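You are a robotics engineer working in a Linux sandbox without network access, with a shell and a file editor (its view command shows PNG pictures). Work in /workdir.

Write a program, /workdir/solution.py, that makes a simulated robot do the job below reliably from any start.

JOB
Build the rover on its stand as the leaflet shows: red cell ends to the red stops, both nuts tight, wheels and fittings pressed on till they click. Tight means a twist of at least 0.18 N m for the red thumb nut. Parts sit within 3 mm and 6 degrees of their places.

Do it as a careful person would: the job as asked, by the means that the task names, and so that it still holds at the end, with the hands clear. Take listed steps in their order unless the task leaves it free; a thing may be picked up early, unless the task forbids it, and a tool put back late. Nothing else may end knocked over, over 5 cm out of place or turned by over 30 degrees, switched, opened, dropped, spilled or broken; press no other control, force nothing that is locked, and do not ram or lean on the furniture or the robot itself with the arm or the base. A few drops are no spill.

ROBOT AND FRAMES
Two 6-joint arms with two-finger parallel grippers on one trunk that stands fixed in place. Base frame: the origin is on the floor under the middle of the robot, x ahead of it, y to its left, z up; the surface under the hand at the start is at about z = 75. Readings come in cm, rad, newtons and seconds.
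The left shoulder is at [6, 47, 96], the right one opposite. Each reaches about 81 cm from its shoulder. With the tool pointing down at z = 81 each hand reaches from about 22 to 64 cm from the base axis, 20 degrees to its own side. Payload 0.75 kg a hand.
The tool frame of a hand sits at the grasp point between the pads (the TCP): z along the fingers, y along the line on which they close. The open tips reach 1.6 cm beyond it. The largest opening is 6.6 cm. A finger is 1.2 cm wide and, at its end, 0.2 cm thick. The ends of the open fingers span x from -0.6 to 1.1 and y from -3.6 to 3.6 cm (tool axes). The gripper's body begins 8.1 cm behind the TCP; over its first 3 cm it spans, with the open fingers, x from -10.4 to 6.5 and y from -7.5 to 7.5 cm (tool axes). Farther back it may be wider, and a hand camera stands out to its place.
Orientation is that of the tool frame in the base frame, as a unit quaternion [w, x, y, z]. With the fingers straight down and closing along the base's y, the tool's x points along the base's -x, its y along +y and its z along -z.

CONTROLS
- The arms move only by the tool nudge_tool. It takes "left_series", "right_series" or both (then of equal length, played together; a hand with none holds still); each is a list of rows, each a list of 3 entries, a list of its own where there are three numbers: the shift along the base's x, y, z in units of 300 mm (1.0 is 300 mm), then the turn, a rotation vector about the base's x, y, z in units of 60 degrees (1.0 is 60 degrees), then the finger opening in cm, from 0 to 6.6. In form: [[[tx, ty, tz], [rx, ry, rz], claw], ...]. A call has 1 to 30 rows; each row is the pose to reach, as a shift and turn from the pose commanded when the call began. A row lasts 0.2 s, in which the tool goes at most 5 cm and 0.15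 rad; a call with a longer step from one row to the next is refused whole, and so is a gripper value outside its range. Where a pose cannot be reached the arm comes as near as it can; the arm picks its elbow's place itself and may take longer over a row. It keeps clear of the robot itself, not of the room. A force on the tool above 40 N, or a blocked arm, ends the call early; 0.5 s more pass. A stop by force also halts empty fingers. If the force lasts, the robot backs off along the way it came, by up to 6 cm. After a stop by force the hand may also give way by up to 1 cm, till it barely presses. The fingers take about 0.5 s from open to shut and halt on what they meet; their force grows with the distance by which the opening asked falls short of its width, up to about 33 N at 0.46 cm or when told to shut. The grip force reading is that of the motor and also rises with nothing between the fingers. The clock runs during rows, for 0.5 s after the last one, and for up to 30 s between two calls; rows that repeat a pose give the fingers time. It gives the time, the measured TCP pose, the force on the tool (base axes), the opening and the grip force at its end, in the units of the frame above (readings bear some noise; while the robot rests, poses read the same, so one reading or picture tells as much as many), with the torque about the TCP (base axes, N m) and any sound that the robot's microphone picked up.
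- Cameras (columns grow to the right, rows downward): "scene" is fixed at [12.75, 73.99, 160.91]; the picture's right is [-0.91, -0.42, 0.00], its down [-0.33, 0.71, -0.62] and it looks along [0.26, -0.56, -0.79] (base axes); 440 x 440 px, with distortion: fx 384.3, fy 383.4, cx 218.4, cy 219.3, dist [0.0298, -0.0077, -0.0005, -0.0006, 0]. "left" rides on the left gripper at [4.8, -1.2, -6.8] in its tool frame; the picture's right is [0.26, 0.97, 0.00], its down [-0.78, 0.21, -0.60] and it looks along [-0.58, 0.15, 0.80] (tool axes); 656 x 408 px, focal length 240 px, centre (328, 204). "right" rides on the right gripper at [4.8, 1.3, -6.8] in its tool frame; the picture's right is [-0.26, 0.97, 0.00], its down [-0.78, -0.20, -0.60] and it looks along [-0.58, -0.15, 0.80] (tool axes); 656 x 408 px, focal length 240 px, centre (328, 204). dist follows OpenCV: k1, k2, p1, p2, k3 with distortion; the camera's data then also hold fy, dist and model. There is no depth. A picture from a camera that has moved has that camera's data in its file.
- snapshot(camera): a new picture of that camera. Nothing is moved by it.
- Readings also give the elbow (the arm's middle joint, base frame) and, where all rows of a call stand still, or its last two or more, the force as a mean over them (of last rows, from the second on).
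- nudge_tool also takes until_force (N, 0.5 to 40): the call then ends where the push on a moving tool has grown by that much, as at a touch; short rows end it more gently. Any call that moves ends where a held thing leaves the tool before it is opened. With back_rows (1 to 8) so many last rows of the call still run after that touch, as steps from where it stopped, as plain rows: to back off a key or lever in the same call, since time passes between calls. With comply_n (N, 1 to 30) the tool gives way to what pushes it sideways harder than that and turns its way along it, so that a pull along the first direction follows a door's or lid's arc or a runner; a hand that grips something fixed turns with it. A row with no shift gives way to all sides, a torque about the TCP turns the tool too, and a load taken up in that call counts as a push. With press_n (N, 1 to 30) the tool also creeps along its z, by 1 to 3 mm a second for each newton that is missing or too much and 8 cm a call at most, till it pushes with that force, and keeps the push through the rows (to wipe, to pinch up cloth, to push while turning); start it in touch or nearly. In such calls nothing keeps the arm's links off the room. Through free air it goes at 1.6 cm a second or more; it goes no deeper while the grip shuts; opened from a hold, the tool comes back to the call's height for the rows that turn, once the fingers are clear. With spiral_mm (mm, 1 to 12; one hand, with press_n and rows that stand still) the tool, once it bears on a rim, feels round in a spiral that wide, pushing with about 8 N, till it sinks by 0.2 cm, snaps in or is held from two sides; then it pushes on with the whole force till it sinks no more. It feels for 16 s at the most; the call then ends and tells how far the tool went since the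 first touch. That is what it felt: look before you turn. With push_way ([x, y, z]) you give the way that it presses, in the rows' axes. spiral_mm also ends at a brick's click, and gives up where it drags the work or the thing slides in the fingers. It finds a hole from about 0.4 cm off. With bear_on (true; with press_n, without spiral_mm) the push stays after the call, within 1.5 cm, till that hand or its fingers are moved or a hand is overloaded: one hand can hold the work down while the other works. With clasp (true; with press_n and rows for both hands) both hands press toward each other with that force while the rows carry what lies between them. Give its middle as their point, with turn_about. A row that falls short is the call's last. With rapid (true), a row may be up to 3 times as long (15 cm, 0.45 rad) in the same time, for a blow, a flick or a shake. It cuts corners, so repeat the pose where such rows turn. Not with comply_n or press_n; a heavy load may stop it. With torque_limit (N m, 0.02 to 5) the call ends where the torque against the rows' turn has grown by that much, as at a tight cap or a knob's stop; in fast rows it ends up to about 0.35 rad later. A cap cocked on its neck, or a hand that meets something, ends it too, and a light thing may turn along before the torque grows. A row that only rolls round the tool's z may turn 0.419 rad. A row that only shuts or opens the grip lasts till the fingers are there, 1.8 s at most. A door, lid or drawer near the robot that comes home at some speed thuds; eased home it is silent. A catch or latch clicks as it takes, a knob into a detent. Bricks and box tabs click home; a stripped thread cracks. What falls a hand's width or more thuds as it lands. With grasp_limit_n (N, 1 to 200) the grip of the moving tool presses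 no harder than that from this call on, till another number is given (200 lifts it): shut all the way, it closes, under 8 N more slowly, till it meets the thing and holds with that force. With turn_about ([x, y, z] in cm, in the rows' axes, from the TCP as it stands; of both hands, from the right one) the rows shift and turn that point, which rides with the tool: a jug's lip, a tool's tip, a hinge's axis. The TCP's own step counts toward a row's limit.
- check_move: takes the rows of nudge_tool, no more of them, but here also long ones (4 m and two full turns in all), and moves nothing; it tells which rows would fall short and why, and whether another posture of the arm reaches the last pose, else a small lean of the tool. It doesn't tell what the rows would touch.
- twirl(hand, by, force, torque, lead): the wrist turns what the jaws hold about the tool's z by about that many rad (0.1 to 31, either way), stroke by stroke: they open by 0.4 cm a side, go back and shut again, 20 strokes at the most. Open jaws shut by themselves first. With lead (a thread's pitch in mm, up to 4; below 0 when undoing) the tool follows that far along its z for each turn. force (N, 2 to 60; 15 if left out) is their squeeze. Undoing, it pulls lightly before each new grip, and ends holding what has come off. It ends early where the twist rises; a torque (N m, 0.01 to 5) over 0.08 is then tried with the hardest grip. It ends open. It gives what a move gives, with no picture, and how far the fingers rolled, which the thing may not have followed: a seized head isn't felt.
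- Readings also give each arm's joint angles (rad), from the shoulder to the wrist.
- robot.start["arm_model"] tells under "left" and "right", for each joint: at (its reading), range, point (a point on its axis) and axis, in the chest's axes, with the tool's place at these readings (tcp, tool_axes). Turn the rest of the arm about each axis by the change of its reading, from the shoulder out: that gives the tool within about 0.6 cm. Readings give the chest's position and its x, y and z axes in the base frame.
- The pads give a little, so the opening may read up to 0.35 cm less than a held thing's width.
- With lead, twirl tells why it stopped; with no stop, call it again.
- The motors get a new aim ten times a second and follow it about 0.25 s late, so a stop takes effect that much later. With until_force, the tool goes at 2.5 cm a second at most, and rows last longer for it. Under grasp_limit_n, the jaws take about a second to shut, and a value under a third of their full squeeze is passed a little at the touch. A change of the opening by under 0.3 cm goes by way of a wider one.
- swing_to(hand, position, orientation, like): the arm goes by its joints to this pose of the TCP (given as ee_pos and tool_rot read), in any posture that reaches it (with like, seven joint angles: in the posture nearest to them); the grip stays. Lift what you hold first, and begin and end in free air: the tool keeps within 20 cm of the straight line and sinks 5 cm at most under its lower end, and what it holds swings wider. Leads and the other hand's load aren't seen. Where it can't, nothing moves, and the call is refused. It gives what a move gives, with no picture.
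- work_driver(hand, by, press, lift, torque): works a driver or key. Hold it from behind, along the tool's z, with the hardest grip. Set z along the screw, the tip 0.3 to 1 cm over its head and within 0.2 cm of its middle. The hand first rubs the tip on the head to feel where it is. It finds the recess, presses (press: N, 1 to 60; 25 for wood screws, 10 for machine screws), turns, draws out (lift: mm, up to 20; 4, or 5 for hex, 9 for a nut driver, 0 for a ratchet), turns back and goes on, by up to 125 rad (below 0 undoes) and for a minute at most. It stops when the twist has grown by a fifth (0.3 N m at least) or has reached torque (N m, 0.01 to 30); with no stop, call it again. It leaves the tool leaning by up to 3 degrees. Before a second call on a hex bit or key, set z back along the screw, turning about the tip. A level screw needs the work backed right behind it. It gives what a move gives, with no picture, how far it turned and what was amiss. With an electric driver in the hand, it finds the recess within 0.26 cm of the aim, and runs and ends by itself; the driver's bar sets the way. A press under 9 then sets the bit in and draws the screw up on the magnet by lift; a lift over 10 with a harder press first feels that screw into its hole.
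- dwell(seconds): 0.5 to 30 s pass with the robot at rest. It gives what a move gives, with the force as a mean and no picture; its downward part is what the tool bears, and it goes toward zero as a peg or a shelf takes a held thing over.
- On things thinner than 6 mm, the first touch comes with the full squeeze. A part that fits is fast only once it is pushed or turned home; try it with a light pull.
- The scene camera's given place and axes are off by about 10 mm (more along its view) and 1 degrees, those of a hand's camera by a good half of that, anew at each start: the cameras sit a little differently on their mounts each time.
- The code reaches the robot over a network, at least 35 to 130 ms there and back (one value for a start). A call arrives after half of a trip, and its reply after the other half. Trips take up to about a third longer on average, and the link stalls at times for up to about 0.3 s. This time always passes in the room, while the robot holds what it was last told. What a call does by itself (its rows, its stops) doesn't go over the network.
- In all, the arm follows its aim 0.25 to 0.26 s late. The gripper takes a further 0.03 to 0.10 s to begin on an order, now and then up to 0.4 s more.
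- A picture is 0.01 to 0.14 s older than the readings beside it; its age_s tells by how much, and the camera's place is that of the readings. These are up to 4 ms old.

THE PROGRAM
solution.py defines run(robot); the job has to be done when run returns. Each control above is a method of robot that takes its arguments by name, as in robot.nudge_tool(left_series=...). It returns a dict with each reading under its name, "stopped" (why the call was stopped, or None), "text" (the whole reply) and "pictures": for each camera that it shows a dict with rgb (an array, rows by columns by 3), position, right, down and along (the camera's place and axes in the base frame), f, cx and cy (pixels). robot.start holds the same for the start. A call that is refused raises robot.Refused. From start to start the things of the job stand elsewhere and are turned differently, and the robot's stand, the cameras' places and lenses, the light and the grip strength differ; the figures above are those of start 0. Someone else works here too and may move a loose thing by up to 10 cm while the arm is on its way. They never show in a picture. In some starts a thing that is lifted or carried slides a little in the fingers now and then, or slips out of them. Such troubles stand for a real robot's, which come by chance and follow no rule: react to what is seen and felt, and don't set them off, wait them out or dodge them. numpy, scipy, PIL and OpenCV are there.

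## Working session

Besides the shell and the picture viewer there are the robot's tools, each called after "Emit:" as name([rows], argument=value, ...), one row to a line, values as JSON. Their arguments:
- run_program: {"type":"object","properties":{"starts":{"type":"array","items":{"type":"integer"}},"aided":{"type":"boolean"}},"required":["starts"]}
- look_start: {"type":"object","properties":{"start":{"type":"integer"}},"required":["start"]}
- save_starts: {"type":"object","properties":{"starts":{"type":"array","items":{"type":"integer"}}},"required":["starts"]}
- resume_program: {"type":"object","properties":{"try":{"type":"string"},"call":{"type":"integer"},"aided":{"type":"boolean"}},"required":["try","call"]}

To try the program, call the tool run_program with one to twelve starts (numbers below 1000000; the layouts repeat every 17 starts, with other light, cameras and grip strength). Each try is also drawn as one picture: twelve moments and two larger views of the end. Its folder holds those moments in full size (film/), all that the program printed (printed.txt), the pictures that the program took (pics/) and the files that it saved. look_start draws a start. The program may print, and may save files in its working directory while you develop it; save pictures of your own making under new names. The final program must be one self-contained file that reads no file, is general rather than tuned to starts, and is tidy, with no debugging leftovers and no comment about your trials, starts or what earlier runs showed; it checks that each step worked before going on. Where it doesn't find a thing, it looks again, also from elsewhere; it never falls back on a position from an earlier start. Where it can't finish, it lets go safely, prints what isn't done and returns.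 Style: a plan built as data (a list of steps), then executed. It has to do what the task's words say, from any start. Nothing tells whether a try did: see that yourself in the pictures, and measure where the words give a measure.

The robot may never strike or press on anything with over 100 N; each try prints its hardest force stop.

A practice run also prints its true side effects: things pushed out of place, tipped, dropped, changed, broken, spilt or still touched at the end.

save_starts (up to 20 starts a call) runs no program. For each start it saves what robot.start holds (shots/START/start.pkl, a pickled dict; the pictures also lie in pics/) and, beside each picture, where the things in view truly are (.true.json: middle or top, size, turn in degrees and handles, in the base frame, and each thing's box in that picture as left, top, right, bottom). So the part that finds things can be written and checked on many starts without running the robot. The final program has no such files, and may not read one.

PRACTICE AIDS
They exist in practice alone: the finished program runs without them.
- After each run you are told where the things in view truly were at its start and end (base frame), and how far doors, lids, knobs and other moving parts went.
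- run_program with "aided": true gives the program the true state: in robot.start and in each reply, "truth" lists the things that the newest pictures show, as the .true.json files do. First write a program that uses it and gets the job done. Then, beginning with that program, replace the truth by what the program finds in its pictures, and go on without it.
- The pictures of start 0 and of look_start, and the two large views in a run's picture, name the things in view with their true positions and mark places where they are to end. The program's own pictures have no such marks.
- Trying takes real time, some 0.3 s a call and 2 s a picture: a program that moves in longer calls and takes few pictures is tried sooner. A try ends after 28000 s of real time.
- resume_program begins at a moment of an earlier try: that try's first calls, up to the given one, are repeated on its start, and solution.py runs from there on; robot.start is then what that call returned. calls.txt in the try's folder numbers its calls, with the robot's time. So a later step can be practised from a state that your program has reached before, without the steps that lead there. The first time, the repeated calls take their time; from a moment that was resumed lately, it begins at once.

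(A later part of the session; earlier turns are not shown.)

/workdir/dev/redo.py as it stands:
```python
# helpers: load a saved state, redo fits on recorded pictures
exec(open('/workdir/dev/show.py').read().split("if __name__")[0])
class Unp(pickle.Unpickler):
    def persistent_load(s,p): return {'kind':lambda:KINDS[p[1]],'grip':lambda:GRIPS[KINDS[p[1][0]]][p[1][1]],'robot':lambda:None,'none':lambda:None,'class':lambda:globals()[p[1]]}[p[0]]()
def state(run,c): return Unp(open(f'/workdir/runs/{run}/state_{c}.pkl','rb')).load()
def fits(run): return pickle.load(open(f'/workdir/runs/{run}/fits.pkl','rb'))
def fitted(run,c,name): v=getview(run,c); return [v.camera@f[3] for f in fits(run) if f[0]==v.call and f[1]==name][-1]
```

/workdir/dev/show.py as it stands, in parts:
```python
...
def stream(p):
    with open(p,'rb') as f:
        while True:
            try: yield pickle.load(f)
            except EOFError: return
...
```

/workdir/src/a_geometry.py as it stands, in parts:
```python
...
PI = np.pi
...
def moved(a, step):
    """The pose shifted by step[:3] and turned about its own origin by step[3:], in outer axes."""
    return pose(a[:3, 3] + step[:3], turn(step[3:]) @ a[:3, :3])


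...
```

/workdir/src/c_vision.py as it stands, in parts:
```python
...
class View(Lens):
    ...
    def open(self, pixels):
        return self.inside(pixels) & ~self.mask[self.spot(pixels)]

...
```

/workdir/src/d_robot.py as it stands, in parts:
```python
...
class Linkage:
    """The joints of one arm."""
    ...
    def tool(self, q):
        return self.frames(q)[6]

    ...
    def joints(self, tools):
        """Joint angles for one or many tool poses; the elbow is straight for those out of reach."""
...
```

```bash
cd /workdir; for r in 51 47 38; do grep -A1 "heard: snap" runs/031_start$r/log.txt | grep bore | cut -c1-100; done; L=runs/031_start51/log.txt; awk -F'[][ ]' '$2>=1046 && $2<=1113' $L | cut -c1-130
```

```text
[464 592s]   bore [-0.11  0.02 -0.08] [0.1 0.3 0.1] F [ 2.6 -2.6  8.7] gap 3.09
[893 1322s]   bore [-0.09  0.06 -0.25] [ 0.2  0.4 -0.1] F [1.  0.6 0.8] gap 4.38
[916 1353s]   bore [ 0.03  0.03 -0.31] [-0.1  0.1 -0. ] F [-0.2 -1.1  5.9] gap 4.71
[955 1410s]   bore [-0.08 -0.18 -0.07] [-0.1  0.  -0.1] F [-0.8  2.5  1.9] gap 1.09
[992 1460s]   bore [-0.05 -0.09 -0.33] [-0.   0.1 -0. ] F [-4.9  4.2  3. ] gap 4.63
[1026 1505s]   bore [-0.12 -0.49 -0.01] [-0.2 -0.2 -0.1] F [-7.6  4.3  1.7] gap 5.84
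[1410 1842s]   bore [ 0.08  0.29 -0.16] [0.4 0.3 0.3] F [ 5.7 -6.6 -2.8] gap 2.07
[1493 1944s]   bore [-0.04 -0.36 -0.03] [-0.2 -0.1  0. ] F [-4.1  4.4  0.4] gap 5.88
[1527 1986s]   bore [-0.07  0.17 -0.05] [0.3 0.2 0.1] F [-3.4 -7.9  2.8] gap 5.83
[339 439s]   bore [-0.08  0.   -0.3 ] [ 0.1  0.2 -0.3] F [-2.2  0.4  1.6] gap 3.11
[702 1047s]   bore [-0.23  0.02 -0.34] [0.1 0.5 0. ] F [ 4.9 -1.6  2.4] gap 4.39
[737 1089s]   bore [-0.11 -0.   -0.13] [-0.2 -0.2 -0.2] F [-0.5  0.   4.3] gap 4.68
[393 528s]   bore [-0.02 -0.05 -0.08] [ 0.2  0.3 -0. ] F [-4.3  1.6  3.2] gap 3.08
[755 1120s]   bore [-0.02 -0.14 -0.13] [-0.1  0.1 -0.3] F [0.5 1.  0.5] gap 4.82
[809 1176s]   bore [ 0.02  0.03 -0.51] [ 0.   0.2 -0. ] F [-1.9 -0.5 10.2] gap 4.69
[863 1255s]   bore [-0.13  0.04 -0.29] [0.  0.2 0.1] F [-1.   1.7  3.7] gap 1.1
[894 1297s]   bore [-0.04  0.04 -0.23] [0.2 0.  0. ] F [0.9 0.6 7.6] gap 4.63
[964 1367s]   bore [ 0.57  0.42 -0.04] [ 0.2 -0.3  1.2] F [-8.   1.3  7.4] gap 5.86
[1014 1441s]   bore [-0.35 -0.35 -0.17] [-0.1  0.4 -0.4] F [ 6.1  0.8 -2. ] gap 5.84
[1057 1497s]   bore [ 0.21 -0.07 -0.01] [-0.1 -0.  -0.2] F [-4.5 -5.3  2.4] gap 5.85
[1159 1622s]   bore [-0.48 -0.48 -0.07] [-0.   0.6 -0.5] F [ 8.4 -0.8 -2.5] gap 5.85
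[1046 1534s] route wheel [43.    1.19 78.59] left grip 30 lean 16 relay None
[1050 1545s]   see wheel True q1.25 sh1.00 n85 d [ 0.36 -0.09 -0.01] [-1.5 -2.4  0.4]
[1052 1546s]   see wheel True q1.26 sh1.00 n95 d [ 0.03 -0.    0.01] [ 0.2 -0.6  0.1]
[1053 1547s]   settled [ 0.06  0.05 -0.04] [-0.2  0.2  0.2] F [-2.7  4.   0.7]
[1054 1549s]   settled [-0.06 -0.07  0.03] [-0.  -0.2 -0.2] F [-3.4  3.1  0.7]
[1055 1550s]   jaws left (0,) gap 2.09
[1058 1553s]   see deck True q0.99 sh0.38 n144 d [-0.03  0.1  -0.  ] [-0.1 -0.1  0.1]
[1058 1553s]   see wheel True q1.20 sh0.97 n89 d [ 0.29  0.13 -0.  ] [-0.5  0.6  0.2]
[1060 1555s]   see deck True q0.83 sh0.28 n86 d [-0.07  0.03  0.07] [-0.1  0.2 -0.1]
[1060 1555s]   see wheel True q1.26 sh0.98 n75 d [-0.01 -0.    0.01] [ 0.1 -1.7  0. ]
[1062 1557s]   see wheel True q1.23 sh0.98 n77 d [-0.  0.  0.] [-0.1 -0.4 -0. ]
[1064 1558s]   see deck True q0.76 sh0.16 n27 d [-0.02  0.01  0.01] [-0.   0.1  0. ]
[1064 1558s]   see wheel True q1.21 sh0.98 n77 d [-0.  0.  0.] [-0.  -0.5 -0. ]
[1067 1561s]   settled [-0.02  0.06 -0.01] [ 0.3  0.1 -0.2] F [ 1.9 -2.  -0.2]
[1068 1562s]   bore [0.29 0.4  0.19] [ 0.3 -0.1  0.6] F [ 4.6 -6.2 -2.4] gap 2.09
[1069 1562s]   see wheel True q1.13 sh0.98 n76 d [-0.    0.01 -0.  ] [-0.1  0.2 -0.1]
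[1069 1562s]   misfit 1.33 0.46 0.7 off seat [ 0.23 -0.4   1.33] [ 0.4 -0.5  0. ]
[1069 1562s]   misfit 1.33 0.46 0.7 off seat [ 0.23 -0.4   1.33] [ 0.4 -0.5  0. ]
[1071 1564s]   see wheel True q1.18 sh0.98 n80 d [-0. -0. -0.] [ 0.  -0.6  0.1]
[1071 1564s] enter (0, 0) False
[1073 1565s]   see wheel True q1.19 sh0.98 n80 d [ 0. -0. -0.] [-0.  -0.5  0. ]
[1078 1570s]   settled [ 0.02 -0.   -0.06] [ 0.2 -0.1 -0.2] F [-1.2  0.8 -2.5]
[1079 1571s]   bore [0.13 0.35 0.14] [0.  0.2 0.5] F [ 5.2 -6.1 -2.1] gap 2.09
[1080 1571s]   see deck None q0.77 sh0.15 n23 d [0. 0. 0.] [0. 0. 0.]
[1080 1571s]   see wheel True q1.15 sh0.98 n76 d [-0.  0. -0.] [ 0.1 -0.3 -0.1]
[1080 1571s]   misfit 1.27 0.29 0.3 off seat [ 0.19 -0.23  1.27] [ 0.3 -0.1 -0. ]
[1080 1571s]   misfit 1.27 0.29 0.3 off seat [ 0.19 -0.23  1.27] [ 0.3 -0.1 -0. ]
[1082 1572s]   see deck None q0.91 sh0.15 n21 d [0. 0. 0.] [0. 0. 0.]
[1082 1572s]   see wheel True q1.18 sh0.98 n80 d [-0. -0.  0.] [ 0.1 -0.1 -0. ]
[1082 1572s] enter (0, 0) False
[1084 1574s]   see wheel True q1.19 sh0.98 n79 d [-0.  0. -0.] [-0.   0.1  0. ]
[1089 1578s]   settled [-0.06 -0.03 -0.04] [ 0.1  0.1 -0. ] F [-4.3  3.  -0.2]
[1090 1580s]   bore [0.13 0.37 0.09] [-0.1 -0.   0.2] F [ 4.7 -5.9 -2.4] gap 2.09
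[1091 1580s]   see deck True q0.72 sh0.16 n25 d [-0.    0.01 -0.01] [ 0. -0. -0.]
[1091 1580s]   see wheel True q1.12 sh0.98 n82 d [-0.  0.  0.] [-0.1  0.2 -0. ]
[1091 1580s]   misfit 1.27 0.33 0.2 off seat [ 0.23 -0.24  1.27] [ 0.2 -0.   0. ]
[1091 1580s]   misfit 1.27 0.33 0.2 off seat [ 0.23 -0.24  1.27] [ 0.2 -0.   0. ]
[1093 1581s]   see wheel True q1.18 sh0.98 n80 d [-0. -0. -0.] [ 0.1 -0.2 -0. ]
[1093 1581s] enter [0.12 0.  ] False
[1095 1582s]   see deck True q0.83 sh0.16 n33 d [-0.05  0.02  0.02] [-0.   0.1 -0. ]
[1095 1582s]   see wheel True q1.17 sh0.98 n81 d [ 0.  0. -0.] [-0.  -0.1  0. ]
[1097 1584s]   settled [0.   0.03 0.03] [-0.1 -0.1 -0. ] F [ 4.3 -3.3 -2. ]
[1098 1586s]   bore [0.19 0.31 0.2 ] [0.1 0.1 0.3] F [ 5.2 -6.2 -1.7] gap 2.09
[1099 1586s]   see deck None q0.66 sh0.16 n24 d [0. 0. 0.] [0. 0. 0.]
[1099 1586s]   see wheel True q1.12 sh0.98 n77 d [-0.  0. -0.] [-0.  0. -0.]
[1099 1586s]   misfit 1.24 0.30 0.4 off seat [ 0.09 -0.29  1.24] [ 0.3 -0.2  0. ]
[1099 1586s]   misfit 1.24 0.30 0.4 off seat [ 0.09 -0.29  1.24] [ 0.3 -0.2  0. ]
[1101 1587s]   see deck None q0.79 sh0.15 n20 d [0. 0. 0.] [0. 0. 0.]
[1101 1587s]   see wheel True q1.11 sh0.98 n83 d [ 0.   -0.    0.01] [ 0.  -0.1  0.1]
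[1101 1587s] enter [-0.12  0.  ] False
[1103 1588s]   see deck None q0.93 sh0.15 n21 d [0. 0. 0.] [0. 0. 0.]
[1103 1588s]   see wheel True q1.14 sh0.98 n80 d [-0.  0. -0.] [ 0.   0.  -0.1]
[1109 1594s]   settled [0.03 0.07 0.03] [ 0.1 -0.   0.1] F [ 2.2 -3.2 -0.9]
[1110 1596s]   bore [0.17 0.36 0.14] [-0.1 -0.   0.1] F [ 4.9 -6.8 -3. ] gap 2.09
[1111 1596s]   see deck None q0.84 sh0.15 n22 d [0. 0. 0.] [0. 0. 0.]
[1111 1596s]   see wheel True q1.09 sh0.98 n79 d [-0. -0. -0.] [ 0.   0.3 -0. ]
[1111 1596s]   misfit 1.26 0.44 0.1 off seat [ 0.17 -0.41  1.26] [ 0.1 -0.  -0. ]
[1111 1596s]   misfit 1.26 0.44 0.1 off seat [ 0.17 -0.41  1.26] [ 0.1 -0.  -0. ]
[1113 1597s]   see deck None q0.81 sh0.16 n21 d [0. 0. 0.] [0. 0. 0.]
[1113 1597s]   see wheel True q1.13 sh0.98 n83 d [ 0.   -0.    0.01] [ 0.  -0.4  0.1]
[1113 1597s] enter [0.   0.12] False
```

```bash
cd /workdir; L=runs/031_start51/log.txt; awk -F'[][ ]' '$2>=1113 && $2<=1414' $L | grep "misfit\|route\|TROU\|snap" | uniq | cut -c1-130; python dev/show.py 031_start51 1058 1064 1069 1409
```

```text
[1119 1601s]   misfit 1.25 0.07 0.5 off seat [-0.01 -0.08  1.25] [ 0.4 -0.3  0. ]
[1125 1605s]   misfit 1.25 0.47 0.4 off seat [ 0.26 -0.39  1.25] [ 0.2 -0.3 -0. ]
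[1142 1620s]   misfit 1.26 0.19 0.2 off seat [ 0.11 -0.16  1.26] [ 0.1 -0.2 -0. ]
[1152 1628s]   misfit 1.25 0.42 0.4 off seat [-0.03 -0.43  1.25] [ 0.4 -0.1 -0. ]
[1160 1634s]   misfit 1.21 0.21 0.6 off seat [ 0.19 -0.09  1.21] [ 0.6 -0.1  0. ]
[1172 1644s]   misfit 1.22 0.48 0.4 off seat [ 0.44 -0.16  1.22] [ 0.2 -0.3 -0. ]
[1183 1653s]   misfit 1.22 0.31 0.3 off seat [-0.09 -0.3   1.22] [ 0.3 -0.1  0. ]
[1193 1661s]   misfit 1.22 0.61 0.5 off seat [ 0.24 -0.56  1.22] [ 0.3 -0.4  0. ]
[1209 1674s]   misfit 1.22 0.29 0.4 off seat [ 0.29 -0.06  1.22] [ 0.4  0.1 -0. ]
[1211 1676s] TROUBLE fit the front right wheel the front right wheel doesn't go in mount
[1227 1689s]   misfit 1.19 0.30 0.2 off seat [ 0.17 -0.26  1.19] [0.2 0.  0. ]
[1236 1696s]   misfit 1.22 0.35 0.3 off seat [ 0.27 -0.23  1.22] [ 0.3 -0.   0. ]
[1243 1701s]   misfit 1.22 0.26 0.5 off seat [ 0.15 -0.22  1.22] [ 0.5 -0.1  0. ]
[1253 1709s]   misfit 1.18 0.22 0.2 off seat [-0.   -0.22  1.18] [0.1 0.2 0. ]
[1261 1715s]   misfit 1.20 0.49 0.4 off seat [ 0.19 -0.46  1.2 ] [ 0.3 -0.2  0. ]
[1268 1720s]   misfit 1.18 0.38 0.4 off seat [ 0.34 -0.19  1.18] [0.3 0.1 0. ]
[1278 1728s]   misfit 1.19 0.51 0.3 off seat [ 0.3  -0.4   1.19] [ 0.  -0.3 -0. ]
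[1288 1736s]   misfit 1.19 0.19 0.1 off seat [ 0.12 -0.15  1.19] [ 0.  0. -0.]
[1297 1743s]   misfit 1.19 0.29 0.2 off seat [-0.08 -0.29  1.19] [ 0.2  0.1 -0. ]
[1305 1749s]   misfit 1.20 0.43 0.3 off seat [ 0.41 -0.09  1.2 ] [ 0.3 -0.1 -0. ]
[1315 1757s]   misfit 1.18 0.29 0.4 off seat [ 0.18 -0.23  1.18] [ 0.2 -0.3 -0. ]
[1322 1762s]   misfit 1.18 0.28 0.3 off seat [-0.02 -0.29  1.18] [ 0.3  0.2 -0. ]
[1329 1767s]   misfit 1.19 0.72 0.3 off seat [ 0.24 -0.68  1.19] [ 0.2 -0.1  0. ]
[1336 1772s]   misfit 1.20 0.37 0.3 off seat [ 0.36 -0.08  1.2 ] [ 0.3 -0.1 -0. ]
[1338 1774s] TROUBLE fit the front right wheel the front right wheel doesn't go in mount
[1350 1790s] route wheel [43.31  1.17 78.56] left grip 31 lean 17 relay None
[1370 1809s]   misfit 0.99 0.10 0.4 off seat [-0.08 -0.08  0.99] [ 0.2 -0.3  0. ]
[1372 1811s]   misfit 0.95 0.16 0.8 off seat [-0.15 -0.11  0.95] [ 0.5 -0.6  0. ]
[1382 1819s]   misfit 1.19 0.38 0.3 off seat [ 0.28 -0.26  1.19] [0.3 0.  0. ]
[1393 1828s]   misfit 1.18 0.47 0.3 off seat [ 0.41 -0.22  1.18] [ 0.3 -0.  -0. ]
[1404 1837s]   misfit 0.92 0.15 0.6 off seat [-0.16  0.02  0.92] [ 0.4 -0.4  0. ]
[1406 1838s]   misfit 0.42 0.21 0.4 off seat [-0.19  0.11  0.42] [-0.4 -0.1  0. ]
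[1408 1839s]   misfit 0.20 0.18 0.2 off seat [-0.18 -0.03  0.2 ] [ 0.2 -0.   0. ]
[1410 1842s]    ! nudge_tool None ['heard: snap']
[1414 1845s]   misfit 0.07 0.19 0.6 off seat [-0.2  -0.02  0.07] [ 0.  -0.6  0. ]
[1414 1845s] route wheel [ 55.57 -11.97  78.56] right grip 0 lean 16 relay [42.88 -1.73 78.38]
```

View /workdir/v.png

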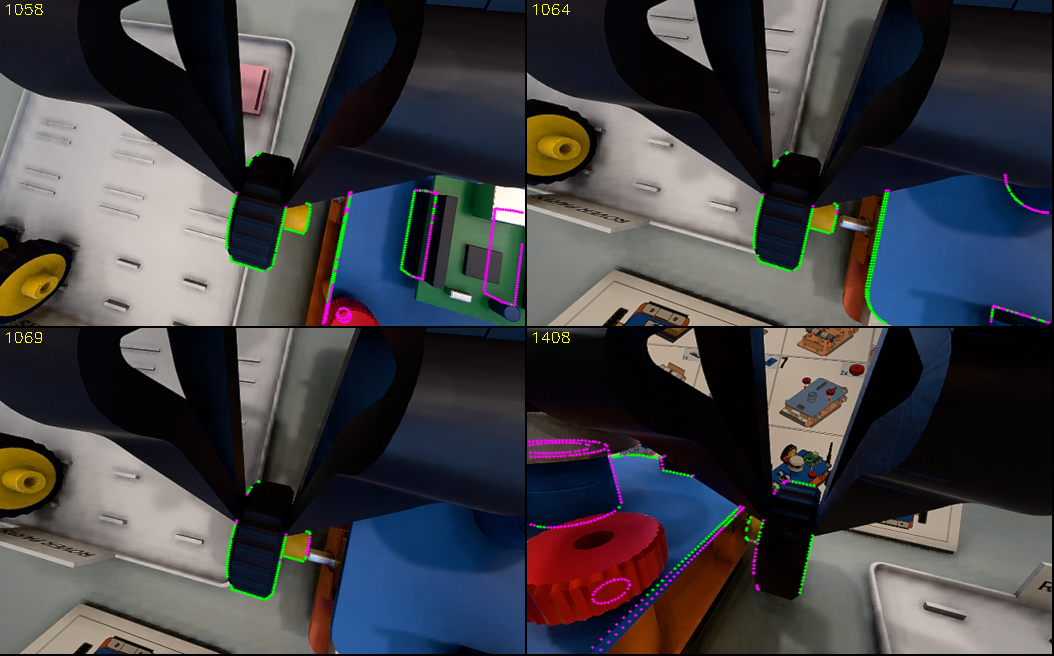

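```bash
cd /workdir; cat > dev/cmds.py <<'EOF'
exec(open('/workdir/dev/redo.py').read())
def series(run,side='left'):
    """call, commanded joints, measured joints, force, claw; the command is rebuilt from the saved states"""
    L=Linkage(side); S={int(f.split('_')[-1][:-4]):f for f in glob.glob(f'/workdir/runs/{run}/state_*.pkl')}; out=[]; T=None
    for n,k,kw,r in stream(f'/workdir/runs/{run}/replies.pkl'):
        if n-1 in S: T=L.tool(state(run,n-1).arms[side].command)
        if side+'_series' in kw and T is not None:
            p,w,c=kw[side+'_series'][-1]; T=moved(T,np.r_[np.array(p)*30,np.array(w)*PI/3])
            out.append((n,L.joints(T),np.delete(r[side+'_joint angles'],2),np.array(r[side+'_contact_force']),len(kw[side+'_series']),r[side+'_ee_pos'],r[side+'_tool_rot']))
    return out
if __name__=='__main__':
    A=series(sys.argv[1]); a,b=int(sys.argv[2]),int(sys.argv[3])
    for p,c in zip(A,A[1:]):
        if a<=c[0]<=b: print(c[0],c[4],'dcmd',np.rint(1000*(c[1]-p[1])).astype(int),'dq',np.rint(1000*(c[2]-p[2])).astype(int),'q-cmd',np.rint(1000*(c[2]-c[1])).astype(int),np.round(np.array(c[5])-p[5],2),c[3])
EOF
python dev/cmds.py 031_start51 1059 1112; cat src/e_world.py | sed -n 1,140p
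```

```text
1059 6 dcmd [-173  283 -472  128  103 -301] dq [-160  257 -459  124  103 -291] q-cmd [ 4 15 18  2 -5  1] [10.82 -0.4  -0.78] [-4.   4.3  0.6]
1061 4 dcmd [ -4  29  36 -16 -56  36] dq [ -5  24  24  -5 -54  23] q-cmd [  3  10   6  14  -3 -11] [ 0.19  0.2  -2.09] [-1.4  1.4  2.5]
1063 2 dcmd [ -4 -34  17  -4  -5  -9] dq [ -2  -1  11 -13  -4   1] q-cmd [ 5 43  0  4 -1 -1] [ 0.07  0.28 -0.12] [ 3.8 -3.8 -0.4]
1065 2 dcmd [ 0 -7 14 -3 -9 17] dq [-2 -6 19  2 -9  0] q-cmd [  3  43   5  10  -1 -18] [-0.16  0.31 -0.29] [ 3.9 -4.5 -1.6]
1066 2 dcmd [ 10  -1 -15  -2   2   3] dq [ 0 -3 -3 -5 -3 13] q-cmd [-7 41 16  7 -6 -8] [ 0.16 -0.09  0.37] [ 2.9 -2.2 -1.3]
1067 2 dcmd [  0  26   6   5   2 -11] dq [ 0  0  0  3  0 -2] q-cmd [-7 15 10  5 -9  1] [-0.07 -0.07 -0.06] [ 1.9 -2.  -0.2]
1068 4 dcmd [-17 -44  45 -10 -24   7] dq [ -2 -16  38  -1 -25  -4] q-cmd [  8  43   3  14 -10 -10] [-0.28  0.33 -0.18] [ 4.6 -6.2 -2.4]
1070 2 dcmd [ 22  39 -32  11   9  -5] dq [  7   7 -12   3  11   2] q-cmd [-7 11 24  6 -8 -3] [-0.19 -0.36 -0.05] [-4.2  5.   0.2]
1072 3 dcmd [-14  13 -34   5  27 -11] dq [ -3  14 -37   5  26  -9] q-cmd [ 4 12 21  6 -9 -1] [ 0.37 -0.1   0.22] [-3.2  3.7  0.8]
1074 2 dcmd [-2  0  0 -2  2 -1] dq [ 0  2 -2  0  2  0] q-cmd [ 6 14 19  8 -9  0] [0.04 0.01 0.01] [-3.4  2.4  0. ]
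1075 2 dcmd [ -1 -26  15  -2  -5   4] dq [-4  0  6  0 -5  0] q-cmd [ 3 41 11 10 -9 -5] [ 0.03  0.2  -0.21] [ 3.1 -4.9 -1.1]
1076 2 dcmd [  5   0 -15   2   6  -5] dq [ 0 -2 -7  0 10  0] q-cmd [-2 39 19  8 -5  0] [ 0.08 -0.01  0.33] [-0.2  1.3 -2. ]
1077 2 dcmd [ 0 13 15  0 -6 -1] dq [  0   0   7  -3 -10   0] q-cmd [-2 26 11  4 -9  1] [ 0.    0.   -0.24] [ 3.1 -2.9 -0.6]
1078 2 dcmd [  0 -13 -14   2   6  -1] dq [ 0  0 -7  7  8 -1] q-cmd [-2 39 18  9 -7  0] [-0.06 -0.05  0.2 ] [-1.2  0.8 -2.5]
1079 4 dcmd [-13 -17  48  -7 -22  -1] dq [ -1 -12  33  -9 -24   0] q-cmd [10 45  3  7 -9  2] [-0.09  0.33 -0.2 ] [ 5.2 -6.1 -2.1]
1081 2 dcmd [ 23  44 -40   1  12   4] dq [  8  12 -23  -2  16   1] q-cmd [-5 13 20  4 -5 -1] [-0.13 -0.47 -0.01] [-3.3  4.3  0.8]
1083 2 dcmd [-14   0  -2   1  -3  -1] dq [-7  0 -2  4 -7 -3] q-cmd [ 2 13 20  7 -9 -3] [0.31 0.12 0.01] [-2.9  2.8  0.7]
1085 2 dcmd [ 5 -1  2 -5  3  6] dq [ 0  0  0 -2  3  0] q-cmd [-2 14 18 10 -9 -9] [ 0.03  0.08 -0.01] [-0.4  1.1  0.5]
1086 2 dcmd [  5 -26  14   2  -2   4] dq [ 0  0  9  0 -3  2] q-cmd [ -7  40  13   8 -10 -12] [-0.16  0.18 -0.29] [ 4.6 -3.8 -1.9]
1087 2 dcmd [  1  13 -16   0   4   0] dq [0 0 2 0 0 0] q-cmd [ -8  27  31   8 -14 -12] [-0.03 -0.01  0.02] [-0.7  2.  -1.2]
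1088 2 dcmd [ 1  0 -2  0  0  1] dq [ 0 -2 -7  2  5  0] q-cmd [ -8  25  26  10 -10 -13] [ 0.05 -0.09  0.24] [-2.1  2.1 -0.9]
1089 2 dcmd [ 0 13 -1 -2 -2 -4] dq [ 0  0 -2 -2 -2  1] q-cmd [ -9  12  25  10 -10  -7] [ 0.1  -0.06  0.08] [-4.3  3.  -0.2]
1090 4 dcmd [-17 -44  51  -6 -23   8] dq [  0 -10  24  -5 -12   4] q-cmd [  8  47  -3  11   1 -12] [-0.18  0.25 -0.12] [ 4.7 -5.9 -2.4]
1092 2 dcmd [ 23  46 -49   5  23  -7] dq [  7   9 -19   2   7   2] q-cmd [ -8  10  27   7 -15  -3] [-0.11 -0.54  0.12] [-3.4  4.6  0.8]
1094 2 dcmd [-14 -16  -2   0   5  -4] dq [ -1   1 -14   0  14  -7] q-cmd [ 4 27 16  7 -6 -5] [0.19 0.08 0.28] [-2.4  1.7  0. ]
1096 2 dcmd [ -1 -15  20  -4  -9  13] dq [-2  0  0  1 -2  0] q-cmd [  3  42  -4  11   1 -18] [ 0.09  0.04 -0.04] [ 4.  -4.3 -1.8]
1097 2 dcmd [ 5 -2  3 -2 -1  1] dq [0 0 4 0 0 3] q-cmd [ -2  44  -3  13   2 -17] [-0.1   0.09 -0.1 ] [ 4.3 -3.3 -2. ]
1098 4 dcmd [-13 -19  36  -2 -18   0] dq [ -4 -19  45  -7 -31   7] q-cmd [  8  44   6   8 -10 -10] [-0.16  0.41 -0.15] [ 5.2 -6.2 -1.7]
1100 3 dcmd [ 23  42 -37   2  11  -1] dq [  6  12 -26   6  15   2] q-cmd [-10  14  17  12  -6  -7] [-0.06 -0.5   0.02] [-4.   3.6  0.3]
1102 2 dcmd [-12   3  -8  -1   9  -4] dq [ 0  2 -5 -2  6 -2] q-cmd [ 2 13 20 12 -9 -5] [0.05 0.01 0.09] [-4.5  3.6  0.7]
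1104 2 dcmd [ -1 -14   4  -1  -2  -1] dq [ 0  0 -4  0  3 -2] q-cmd [ 3 27 13 12 -4 -6] [0.1  0.   0.11] [-0.1  0.2 -1.6]
1105 2 dcmd [  0 -13  16  -2  -6   9] dq [  0   0  11  -9 -10   7] q-cmd [ 4 40  8  5 -8 -8] [-0.03  0.17 -0.33] [ 1.6 -2.4 -2.4]
1106 2 dcmd [  0  12 -15   8   7 -11] dq [ 0  0  0  9  3 -5] q-cmd [  4  28  23   7 -12  -2] [-0.11 -0.03  0.01] [-1.6  2.6 -1.1]
1107 2 dcmd [ 4  0 -1 -5  1  4] dq [ 0 -2 -2 -2  2  0] q-cmd [  0  26  23   9 -11  -7] [0.02 0.03 0.04] [-1.8  2.2 -1.2]
1108 2 dcmd [ 0 13 -2  5  2 -5] dq [ 0  0 -5  4  7  0] q-cmd [ 0 13 20  9 -5 -2] [ 0.03 -0.06  0.17] [-4.2  3.9 -0.1]
1109 2 dcmd [  0 -13  14  -5  -5   0] dq [ 0  2  2 -2 -7 -2] q-cmd [ 0 27  8 11 -7 -4] [ 0.04 -0.03 -0.06] [ 2.2 -3.2 -0.9]
1110 4 dcmd [-13 -31  36  -4 -18  11] dq [ -4 -12  26  -5 -12   4] q-cmd [  9  47  -2  10   0 -10] [-0.13  0.35 -0.11] [ 4.9 -6.8 -3. ]
1112 2 dcmd [ 24  46 -46   5  21  -4] dq [  7   9 -20   3  12   3] q-cmd [-8 10 24  8 -9 -3] [-0.15 -0.46  0.04] [-2.6  4.7  0.5]


# ---------------------------------------------------------------- what is known, and how well

def lever(offset):
    """Turns a step about one point into the same step about the point that lies offset from it."""
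    x, y, z = offset
    out = np.eye(6)
    out[:3, 3:] = [[0, z, -y], [-z, 0, x], [y, -x, 0]]
    return out


def both(axes):
    return np.kron(np.eye(2), axes[:3, :3])


class Filter:
    """A Kalman filter over the errors of all frames: the arms, their cameras and the things."""

    def __init__(self):
        self.covariance, self.frames = np.zeros((0, 0)), []

    def enrol(self, frame, covariance):
        old = len(self.covariance)
        self.covariance = np.pad(self.covariance, (0, len(covariance)))
        self.covariance[old:, old:] = covariance
        self.frames.append(frame)
        return slice(old, len(self.covariance))

    def rewrite(self, slot, slopes, noise):
        """Makes the errors in a slot a linear function of the present errors, plus noise."""
        rows = slopes @ self.covariance
        own = rows @ slopes.T + noise
        self.covariance[slot], self.covariance[:, slot] = rows, rows.T
        self.covariance[slot, slot] = own

    def correct(self, slopes, information, pull):
        shared = self.covariance @ slopes.T
        gain = shared @ np.linalg.inv(np.eye(len(slopes)) + information @ slopes @ shared)
        self.covariance -= gain @ information @ shared.T
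        self.covariance = (self.covariance + self.covariance.T) / 2
        change = gain @ pull
        for frame in self.frames:
            frame.adjust(change[frame.slot])


class Frame:
    """An estimated pose that rides on a parent frame, or stands in the room if it has none."""

    def __init__(self, estimator, parent, local, covariance):
        self.filter, self.parent, self.local = estimator, parent, local
        self.slot = estimator.enrol(self, covariance)

    @property
    def pose(self):
        return self.local if self.parent is None else self.parent.pose @ self.local

    def adjust(self, change):
        self.local = moved(self.local, change)

    def slopes(self, about):
        """The frame's step about a point, for unit errors in the filter."""
        if self.parent is None:
            out, axes = np.zeros((6, len(self.filter.covariance))), np.eye(4)
        else:
            out, axes = self.parent.slopes(about), self.parent.pose
        out[:, self.slot] += lever(about - self.pose[:3, 3]) @ both(axes)
        return out

    def doubt(self, other, about=None):
        """Slopes and covariance of this frame's step as seen from another."""
        about = self.pose[:3, 3] if about is None else about
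        slopes = self.slopes(about) - (0 if other is None else other.slopes(about))
        return slopes, slopes @ self.filter.covariance @ slopes.T

    def attach(self, parent, noise):
        """Lets the frame ride on another from now on; the noise is in base axes."""
        outer = np.eye(4) if parent is None else parent.pose
        axes = both(outer).T
        self.filter.rewrite(self.slot, axes @ self.doubt(parent)[0], axes @ noise @ axes.T)
        self.parent, self.local = parent, inv(outer) @ self.pose

    def loosen(self, noise):
        """Lets the frame have moved by some amount, given in base axes."""
        axes = np.eye(6) if self.parent is None else both(self.parent.pose).T
        self.filter.covariance[self.slot, self.slot] += axes @ noise @ axes.T

    def reset(self, parent, local, covariance):
        self.parent, self.local = parent, local
        self.filter.rewrite(self.slot, np.zeros((6, len(self.filter.covariance))), covariance)

    def measure(self, other, found, guess, covariance, floor):
        """Takes in a fit, made from a guess with that covariance, whose own error is at least floor."""
        pull = found.information @ step_between(self.pose, found.pose) + np.linalg.solve(covariance, step_between(guess, found.pose))
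        damping = np.linalg.inv(np.eye(6) + found.information @ floor)
        self.filter.correct(self.doubt(other)[0], damping @ found.information, damping @ pull)

    def confine(self, where, covariance):
        """Takes in that the frame's parent holds it near some pose."""
        self.measure(self.parent, Fit(where, information=np.linalg.inv(covariance)), where, covariance, 0 * covariance)


class ToolFrame(Frame):
    """The true pose of a tool: its reading, corrected for the joints' offsets and a small local error."""

    OFFSETS, WOBBLE = np.eye(6) * (1.7 * DEG) ** 2, spread(0.08, 0.25)

    def __init__(self, estimator, linkage):
        self.filter, self.linkage, self.parent = estimator, linkage, None
        self.offsets, self.wobble, self.joints, self.read, self.local = np.zeros(6), np.zeros(6), None, None, None
        self.slot = estimator.enrol(self, np.kron(np.diag([1, 0]), self.OFFSETS) + np.kron(np.diag([0, 1]), self.WOBBLE))

    def take(self, joints, place):
        if self.joints is not None:
            travel = np.abs(joints - self.joints).max()
            kept = np.exp(-travel / 0.5 - 0.02 * (travel > 0.0025))
            slopes = np.zeros((6, len(self.filter.covariance)))
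            slot = slice(self.slot.start + 6, self.slot.stop)
            slopes[:, slot] = kept * np.eye(6)
            self.filter.rewrite(slot, slopes, (1 - kept ** 2) * self.WOBBLE)
            self.wobble = kept * self.wobble
        self.read = pose(place, self.linkage.tool(joints)[:3, :3])
        exact = self.linkage.joints(self.read)
        self.joints = exact if np.abs(exact - joints).max() < 0.01 else joints
        self.adjust(np.zeros(12))

    def adjust(self, change):
        self.offsets, self.wobble = self.offsets + change[:6], self.wobble + change[6:]
        if self.joints is not None:
            bent = self.linkage.tool(self.joints + self.offsets) @ inv(self.linkage.tool(self.joints))
            self.local = moved(bent @ self.read, self.wobble)

    def joints_for(self, tools):
        """The joint readings at which the tool truly has some poses."""
        tools = np.array(tools)
        tools[..., :3, 3] -= self.wobble[:3]
        tools[..., :3, :3] = turn(-self.wobble[3:]) @ tools[..., :3, :3]
        return self.linkage.joints(tools) - self.offsets

    def pose_at(self, joints):
```

```bash
cd /workdir; for r in 51 40 47 38; do echo == $r; grep "enter\|STATE" runs/031_start$r/log.txt | awk '/STATE/{if(n!="")print t, n, c; t=$1" "$2; $1=$2=$3=""; n=$0; c=0} /enter/{c++}' | awk '{printf "%s | ", $0}'; echo; done
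```

```text
== 51
[0 0s]    find the kit 0 | [22 54s]    make room round the stand 0 | [68 146s]    fit the chassis 4 | [130 206s]    fit the front left motor 1 | [165 246s]    fit the front right motor 3 | [232 309s]    fit the rear left motor 1 | [272 351s]    fit the rear right motor 1 | [312 393s]    fit the front cell 3 | [390 484s]    fit the rear cell 1 | [436 552s]    make room round the chassis 0 | [436 552s]    fit the bumper 1 | [468 596s]    fit the deck 1 | [500 635s]    fit the left nut 1 | [520 663s]    tighten the left nut 0 | [632 876s]    fit the right nut 1 | [659 910s]    tighten the right nut 0 | [775 1125s]    fit the sensor 1 | [897 1325s]    fit the board 1 | [920 1356s]    fit the antenna 1 | [959 1413s]    fit the scanner 2 | [996 1463s]    fit the front left wheel 1 | [1030 1508s]    fit the front right wheel 32 | [1414 1845s]    fit the rear left wheel 4 | [1497 1948s]    fit the rear right wheel 1 | 
== 40
[0 0s]    find the kit 0 | [28 63s]    make room round the stand 0 | [71 140s]    fit the chassis 5 | [150 216s]    fit the front left motor 2 | [198 271s]    fit the front right motor 5 | [286 353s]    fit the rear left motor 5 | [380 439s]    fit the rear right motor 1 | [426 508s]    fit the front cell 1 | [479 581s]    fit the rear cell 2 | [538 662s]    make room round the chassis 0 | 
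== 47
[0 0s]    find the kit 0 | [22 51s]    make room round the stand 0 | [22 51s]    fit the chassis 2 | [62 120s]    fit the front left motor 1 | [94 156s]    fit the front right motor 1 | [128 191s]    fit the rear left motor 1 | [162 229s]    fit the rear right motor 1 | [210 277s]    fit the front cell 1 | [251 321s]    fit the rear cell 1 | [304 393s]    make room round the chassis 0 | [304 393s]    fit the bumper 2 | [343 442s]    fit the deck 1 | [371 480s]    fit the left nut 1 | [392 508s]    tighten the left nut 0 | [512 726s]    fit the right nut 2 | [556 776s]    tighten the right nut 0 | [660 980s]    fit the sensor 1 | [708 1055s]    fit the board 1 | 
== 38
[0 0s]    find the kit 0 | [22 58s]    make room round the stand 0 | [22 58s]    fit the chassis 7 | [108 160s]    fit the front left motor 1 | [137 192s]    fit the front right motor 1 | [171 231s]    fit the rear left motor 1 | [213 275s]    fit the rear right motor 1 | [265 346s]    fit the front cell 1 | [322 428s]    fit the rear cell 1 | [371 497s]    make room round the chassis 0 | [371 497s]    fit the bumper 1 | [397 531s]    fit the deck 1 | [423 562s]    fit the left nut 8 | [503 638s]    tighten the left nut 0 | [612 852s]    fit the right nut 1 | [634 882s]    tighten the right nut 0 | [733 1087s]    fit the sensor 1 | [759 1123s]    fit the board 3 | [813 1179s]    fit the antenna 1 | [867 1258s]    fit the scanner 1 | [898 1300s]    fit the front left wheel 5 | [968 1371s]    fit the front right wheel 1 | [1018 1444s]    fit the rear left wheel 2 | [1065 1512s]    fit the rear right wheel 4 | 
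```

```bash
cd /workdir; sed -n 140,390p src/e_world.py
```

```text
    def pose_at(self, joints):
        return moved(self.linkage.tool(joints + self.offsets), self.wobble)

    def slopes(self, about):
        out = np.zeros((6, len(self.filter.covariance)))
        out[:, self.slot] = lever(about - self.local[:3, 3]) @ np.c_[self.linkage.jacobian(self.joints + self.offsets), np.eye(6)]
        return out


class Thing(Frame):
    def __init__(self, estimator, kind):
        super().__init__(estimator, None, np.eye(4), np.eye(6))
        self.kind, self.credit, self.seen_in = kind, 0.0, None
        self.taken_from, self.lost, self.fitted = None, False, False

    @property
    def middle(self):
        return carry(self.pose, self.kind.middle)

    def solids(self):
        return placed(self.kind.solids, self.pose)

    def spin(self, toward):
        """Turns the frame as near to some pose as the thing's symmetry allows."""
        own = inv(self.pose) @ toward
        angle = np.arctan2(own[1, 0] - own[0, 1], own[0, 0] + own[1, 1])
        self.local = self.local @ rot_z(angle if self.kind.round else PI * round(angle / PI))

    def might_be(self, where, seen_from):
        offset = carry(where, self.kind.middle) - self.middle
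        covariance = self.doubt(seen_from, self.middle)[1][:3, :3] + 0.4 ** 2 * np.eye(3)
        axes = [2] if self.kind.round else [0, 1, 2]
        alike = (np.abs if self.kind is STAND else np.array)((where[:3, axes] * self.pose[:3, axes]).sum(0))
        return offset @ np.linalg.solve(covariance, offset) < 16 and alike.min() > 0.9


class Candidate:
    """A fit of some kind of thing in one view."""

    def __init__(self, quality, found, guess, covariance, camera):
        self.quality, self.found, self.guess, self.covariance, self.camera = quality, found, guess, covariance, camera

    def seen_from(self, camera):
        """Fit, guess and covariance for a newer estimate of the camera's pose."""
        since = camera @ inv(self.camera)
        axes, old = both(since), self.found
        found = Fit(since @ old.pose, old.score, old.count, axes @ old.information @ axes.T)
        return found, since @ self.guess, axes @ self.covariance @ axes.T


def camera_of(picture):
    axes = np.array([picture[name] for name in ("right", "down", "along")]).T
    return pose(picture["position"], Rotation.from_matrix(axes).as_matrix())


class Eye:
    """A hand's tool frame and the camera that rides on it."""

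    MOUNT = spread([0.35, 0.3, 0.6], 0.45)

    def __init__(self, estimator, side, reply):
        self.side, self.linkage = side, Linkage(side)
        self.tool = ToolFrame(estimator, self.linkage)
        self.take(reply)
        self.mount = inv(self.tool.read) @ camera_of(reply["pictures"][side])
        self.lens = Frame(estimator, self.tool, self.mount, self.MOUNT)
        self.greys, self.calibrations = [], 0

    def take(self, reply):
        self.tool.take(np.delete(reply[self.side + "_joint angles"], 2), reply[self.side + "_ee_pos"])
        self.gap = reply[self.side + "_finger_gap"]

    def aim(self, view):
        """Gives a view the newest estimate of where it was taken from."""
        view.camera = self.lens.pose
        view.blockers = placed(fingers(self.gap) + knuckles(self.gap), self.tool.pose)

    def view(self, picture):
        read = camera_of(picture) @ inv(self.mount)
        self.tool.take(self.linkage.joints(read), read[:3, 3])
        pixels = picture["rgb"][::4, ::4].reshape(-1, 3).astype(float)
        pale = pixels[(pixels.max(1) > 70) & (pixels.min(1) > 0.65 * pixels.max(1))]
        if len(pale) > 500 and len(self.greys) < 12:
            self.greys.append(np.median(pale, 0))
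        view = View(picture, self.lens.pose, GREY / np.median(self.greys or [GREY], 0))
        self.aim(view)
        view.block(view.blockers)
        return view

    def calibrate(self, view):
        """Finds the camera's place on the hand from the outline of the fingers."""
        view.camera, view.blockers = self.lens.pose, []
        tool = self.tool.pose
        covariance = 1.5 * self.tool.doubt(self.lens)[1] + spread(0.03, 0.1)
        ends = fingers(self.gap, (TIP[2], -2.2))
        guesses = [moved(tool, np.linalg.cholesky(covariance) @ offset)
                   for offset in np.random.default_rng(0).normal(size=(4, 6)) * [[0], [.7], [.7], [.7]]]
        found, guess = max(((fit([view], ends, guess, covariance, rounds=4, riders=fingers(self.gap, (-2.2, -6))), guess)
                            for guess in guesses), key=lambda pair: pair[0].score)
        if found.score > 0.62:
            self.tool.measure(self.lens, found, guess, covariance, spread([0.04, 0.03, 0.08], 0.4))
        self.aim(view)
        view.block(view.blockers)
        return found.score


def sight_errors(camera, kind, where, quality):
    """The least error of a thing's pose as found in one picture."""
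    middle = carry(where, kind.middle)
    way = middle - camera[:3, 3]
    across = 0.3 * norm(way) / 240 / min(quality, 1) ** 2.5
    floor = spread(across, 1.5 * across / kind.size / DEG)
    floor[:3, :3] += np.outer(way, way) * (across / kind.size) ** 2
    arm = lever(where[:3, 3] - middle)
    return arm @ floor @ arm.T


class World:
    """The things that were found, and how pictures bear on them."""

    def __init__(self):
        self.filter, self.things, self.hints, self.chart = Filter(), [], [], Chart()

    def of(self, kind):
        return [thing for thing in self.things if thing.kind is kind]

    def riders(self, base):
        """The parts that are fitted on a thing, or on one another upon it."""
        direct = [thing for thing in self.things if thing.parent is base]
        return direct + [rider for thing in direct for rider in self.riders(thing)]

    def in_front(self, view, middle, size, without=(), seen_in=None):
        """The solids of the things that may hide a ball; with seen_in, only of things seen in that view."""
        eye, out = view.camera[:3, 3], []
        way, distance = unit(middle - eye), norm(middle - eye)
        for thing in self.things:
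            offset = thing.middle - eye
            along = offset @ way
            if thing not in without and seen_in in (None, thing.seen_in) and along - thing.kind.size < distance + size \
                    and norm(offset - along * way) < thing.kind.size + size * max(along, 0) / distance + 0.5:
                out += thing.solids()
        return out

    def observe(self, eye, view, thing, slack=None, least=0.62):
        """Measures a thing where it is believed to be: True if seen, False if not there, None if out of sight."""
        eye.aim(view)
        kind, where = thing.kind, thing.pose
        if (thing.middle - view.camera[:3, 3]) @ view.camera[:3, 2] < 1:
            return None
        riders = self.riders(thing) if kind is not STAND else []
        load = [solid for rider in riders for solid in placed(rider.kind.solids, inv(where) @ rider.pose)]
        others = self.in_front(view, thing.middle, kind.size, [thing, *riders])
        share = filling(view, kind, where, others)[1]
        covariance = 3 * thing.doubt(eye.lens)[1] + spread(0.04, 0.4) + (0 if slack is None else slack)
        sideways = view.camera[:3, :2].T @ thing.doubt(eye.lens, thing.middle)[1][:3, :3] @ view.camera[:3, :2]
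        vague = np.sqrt(np.trace(sideways)) > 0.05 * norm(thing.middle - view.camera[:3, 3])
        if share < 0.15 or vague and not isinstance(thing.parent, ToolFrame):
            return None
        found = fit([view], kind.solids + load, where, covariance, others)
        quality = found.score * filling(view, kind, found.pose, others + placed(load, found.pose))[0] / kind.clarity
        self.last = found, quality, share
        if found.count < 25 or quality < least:
            return False if share > 0.5 else None
        if slack is not None:
            thing.loosen(slack)
        thing.measure(eye.lens, found, where, covariance, sight_errors(view.camera, kind, where, quality * share ** 0.3))
        thing.credit, thing.seen_in = thing.credit + quality * share, view
        return True

    def check_ends(self, eye, view, thing):
        """Turns a thing end for end if the picture suits that better."""
        eye.aim(view)
        kind, covariance = thing.kind, spread(0.25, 3)
        others, found = self.in_front(view, thing.middle, kind.size, [thing]), []
        for guess in [thing.pose] + kind.twins(thing.pose):
            result = fit([view], kind.solids, guess, covariance, others)
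            quality = result.score * filling(view, kind, result.pose, others)[0] / kind.clarity
            found.append(Candidate(quality, result, guess, covariance, view.camera))
        if found[-1].quality > found[0].quality + 0.04:
            self.adopt(eye, view, thing, found[-1], True)

    def candidates(self, eye, view, kind, rests, wanted, without=None):
        """Fits of a kind of thing that lies somewhere in view, the best first."""
        eye.aim(view)
        out, camera = [], view.camera[:3, 3]
        taken = view.cover([s for thing in self.things if thing.seen_in is view for s in thing.solids()])
        for rest in rests:
            guesses = scan(view, kind, rest, wanted, taken, 2 + kind.count)
            for guess in guesses + [other for guess in guesses[:kind.count + 1] for other in kind.twins(guess)]:
                middle = carry(guess, kind.middle)
                others = self.in_front(view, middle, kind.size, [without], view)
                if filling(view, kind, guess, others)[1] < 0.4:
                    continue
                own = eye.lens.doubt(None, middle)[1]
                way = (middle - camera) / (camera[2] - middle[2]) * np.sqrt(own[2, 2] + 0.3)
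                covariance = spread(0.3 + 0.03 * kind.size, (2.5, 2.5, 7))
                covariance[:3, :3] += np.outer(way, way)
                covariance[3:5, 3:5] += own[3:5, 3:5]
                arm = lever(guess[:3, 3] - middle)
                covariance = arm @ covariance @ arm.T
                for depth in (0, -1.2, 1.2) if norm(way) * kind.size > 8 else (0,):
                    start = pose(depth * way) @ guess
                    found = fit([view], kind.solids, start, covariance, others, rounds=4, tries=2500)
                    fill, share = filling(view, kind, found.pose, others)
                    if found.count >= 20 and share > (0.5 if kind.size > 8 else 0.65):
                        quality = found.score * fill / kind.clarity * min(1, 0.5 + 0.7 * share)
                        out.append(Candidate(quality, found, start, covariance, view.camera))
        return sorted(out, key=lambda candidate: -candidate.quality)

    def overlapping(self, kind, where):
        """The known things that fill some of the room which such a thing would take."""
        apart = [norm(thing.middle - carry(where, kind.middle)) for thing in self.things]
        return [thing for thing, distance in zip(self.things, apart) if distance < 1.7 or distance < thing.kind.size + kind.size
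                and (thing.kind.hull.distance(carry(inv(thing.pose) @ where, kind.coarse)) < 0.3).mean() > 0.3]

    def adopt(self, eye, view, thing, candidate, afresh):
        """Measures a thing by a candidate; afresh forgets all but that it lies on the table or on a tray."""
        eye.aim(view)
        found, guess, covariance = candidate.seen_from(view.camera)
        kind = thing.kind
        if afresh:
            height, lean = kind.flatness
            rest = max(kind.rests, key=lambda rest: rest[2, :3] @ guess[2, :3])
            level = pose(carry(found.pose, kind.middle), turn_onto(found.pose[:3, :3] @ rest[2, :3], UP) @ found.pose[:3, :3])
            level[2, 3] = TABLE + kind.raised + carry(rest, kind.middle)[2]
            thing.reset(None, level @ pose(-kind.middle), spread((20, 20, height), (lean, lean, 40)))
            thing.credit = 0
        elif kind.round or kind is STAND:
            thing.spin(found.pose)
        floor = sight_errors(view.camera, kind, found.pose, 0.85 * candidate.quality)
        thing.measure(eye.lens, found, guess, covariance, floor)
        thing.credit, thing.seen_in = thing.credit + candidate.quality, view

    def discover(self, eye, view, kind, rests):
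        """Takes in the things of a kind that a view shows and that weren't yet seen in it."""
        for candidate in self.candidates(eye, view, kind, rests, lambda cells: cells[:, 0] > 0):
            eye.aim(view)
            where = candidate.seen_from(view.camera)[0].pose
            rivals = self.overlapping(kind, where)
            if any(rival.seen_in is view for rival in rivals):
                continue
            if candidate.quality < 0.76:
                if candidate.quality > 0.4:
                    self.hints.append((candidate.quality, kind, where))
                continue
            same = [thing for thing in self.of(kind) if thing.seen_in is not view and thing.might_be(where, eye.lens)]
            if len(same) == 1:
                self.adopt(eye, view, same[0], candidate, False)
            elif not same and all(rival.credit < candidate.quality * (3 if rival.kind is kind else 1) for rival in rivals):
                self.things = [thing for thing in self.things if thing not in rivals] + [Thing(self.filter, kind)]
                self.adopt(eye, view, self.things[-1], candidate, True)
```

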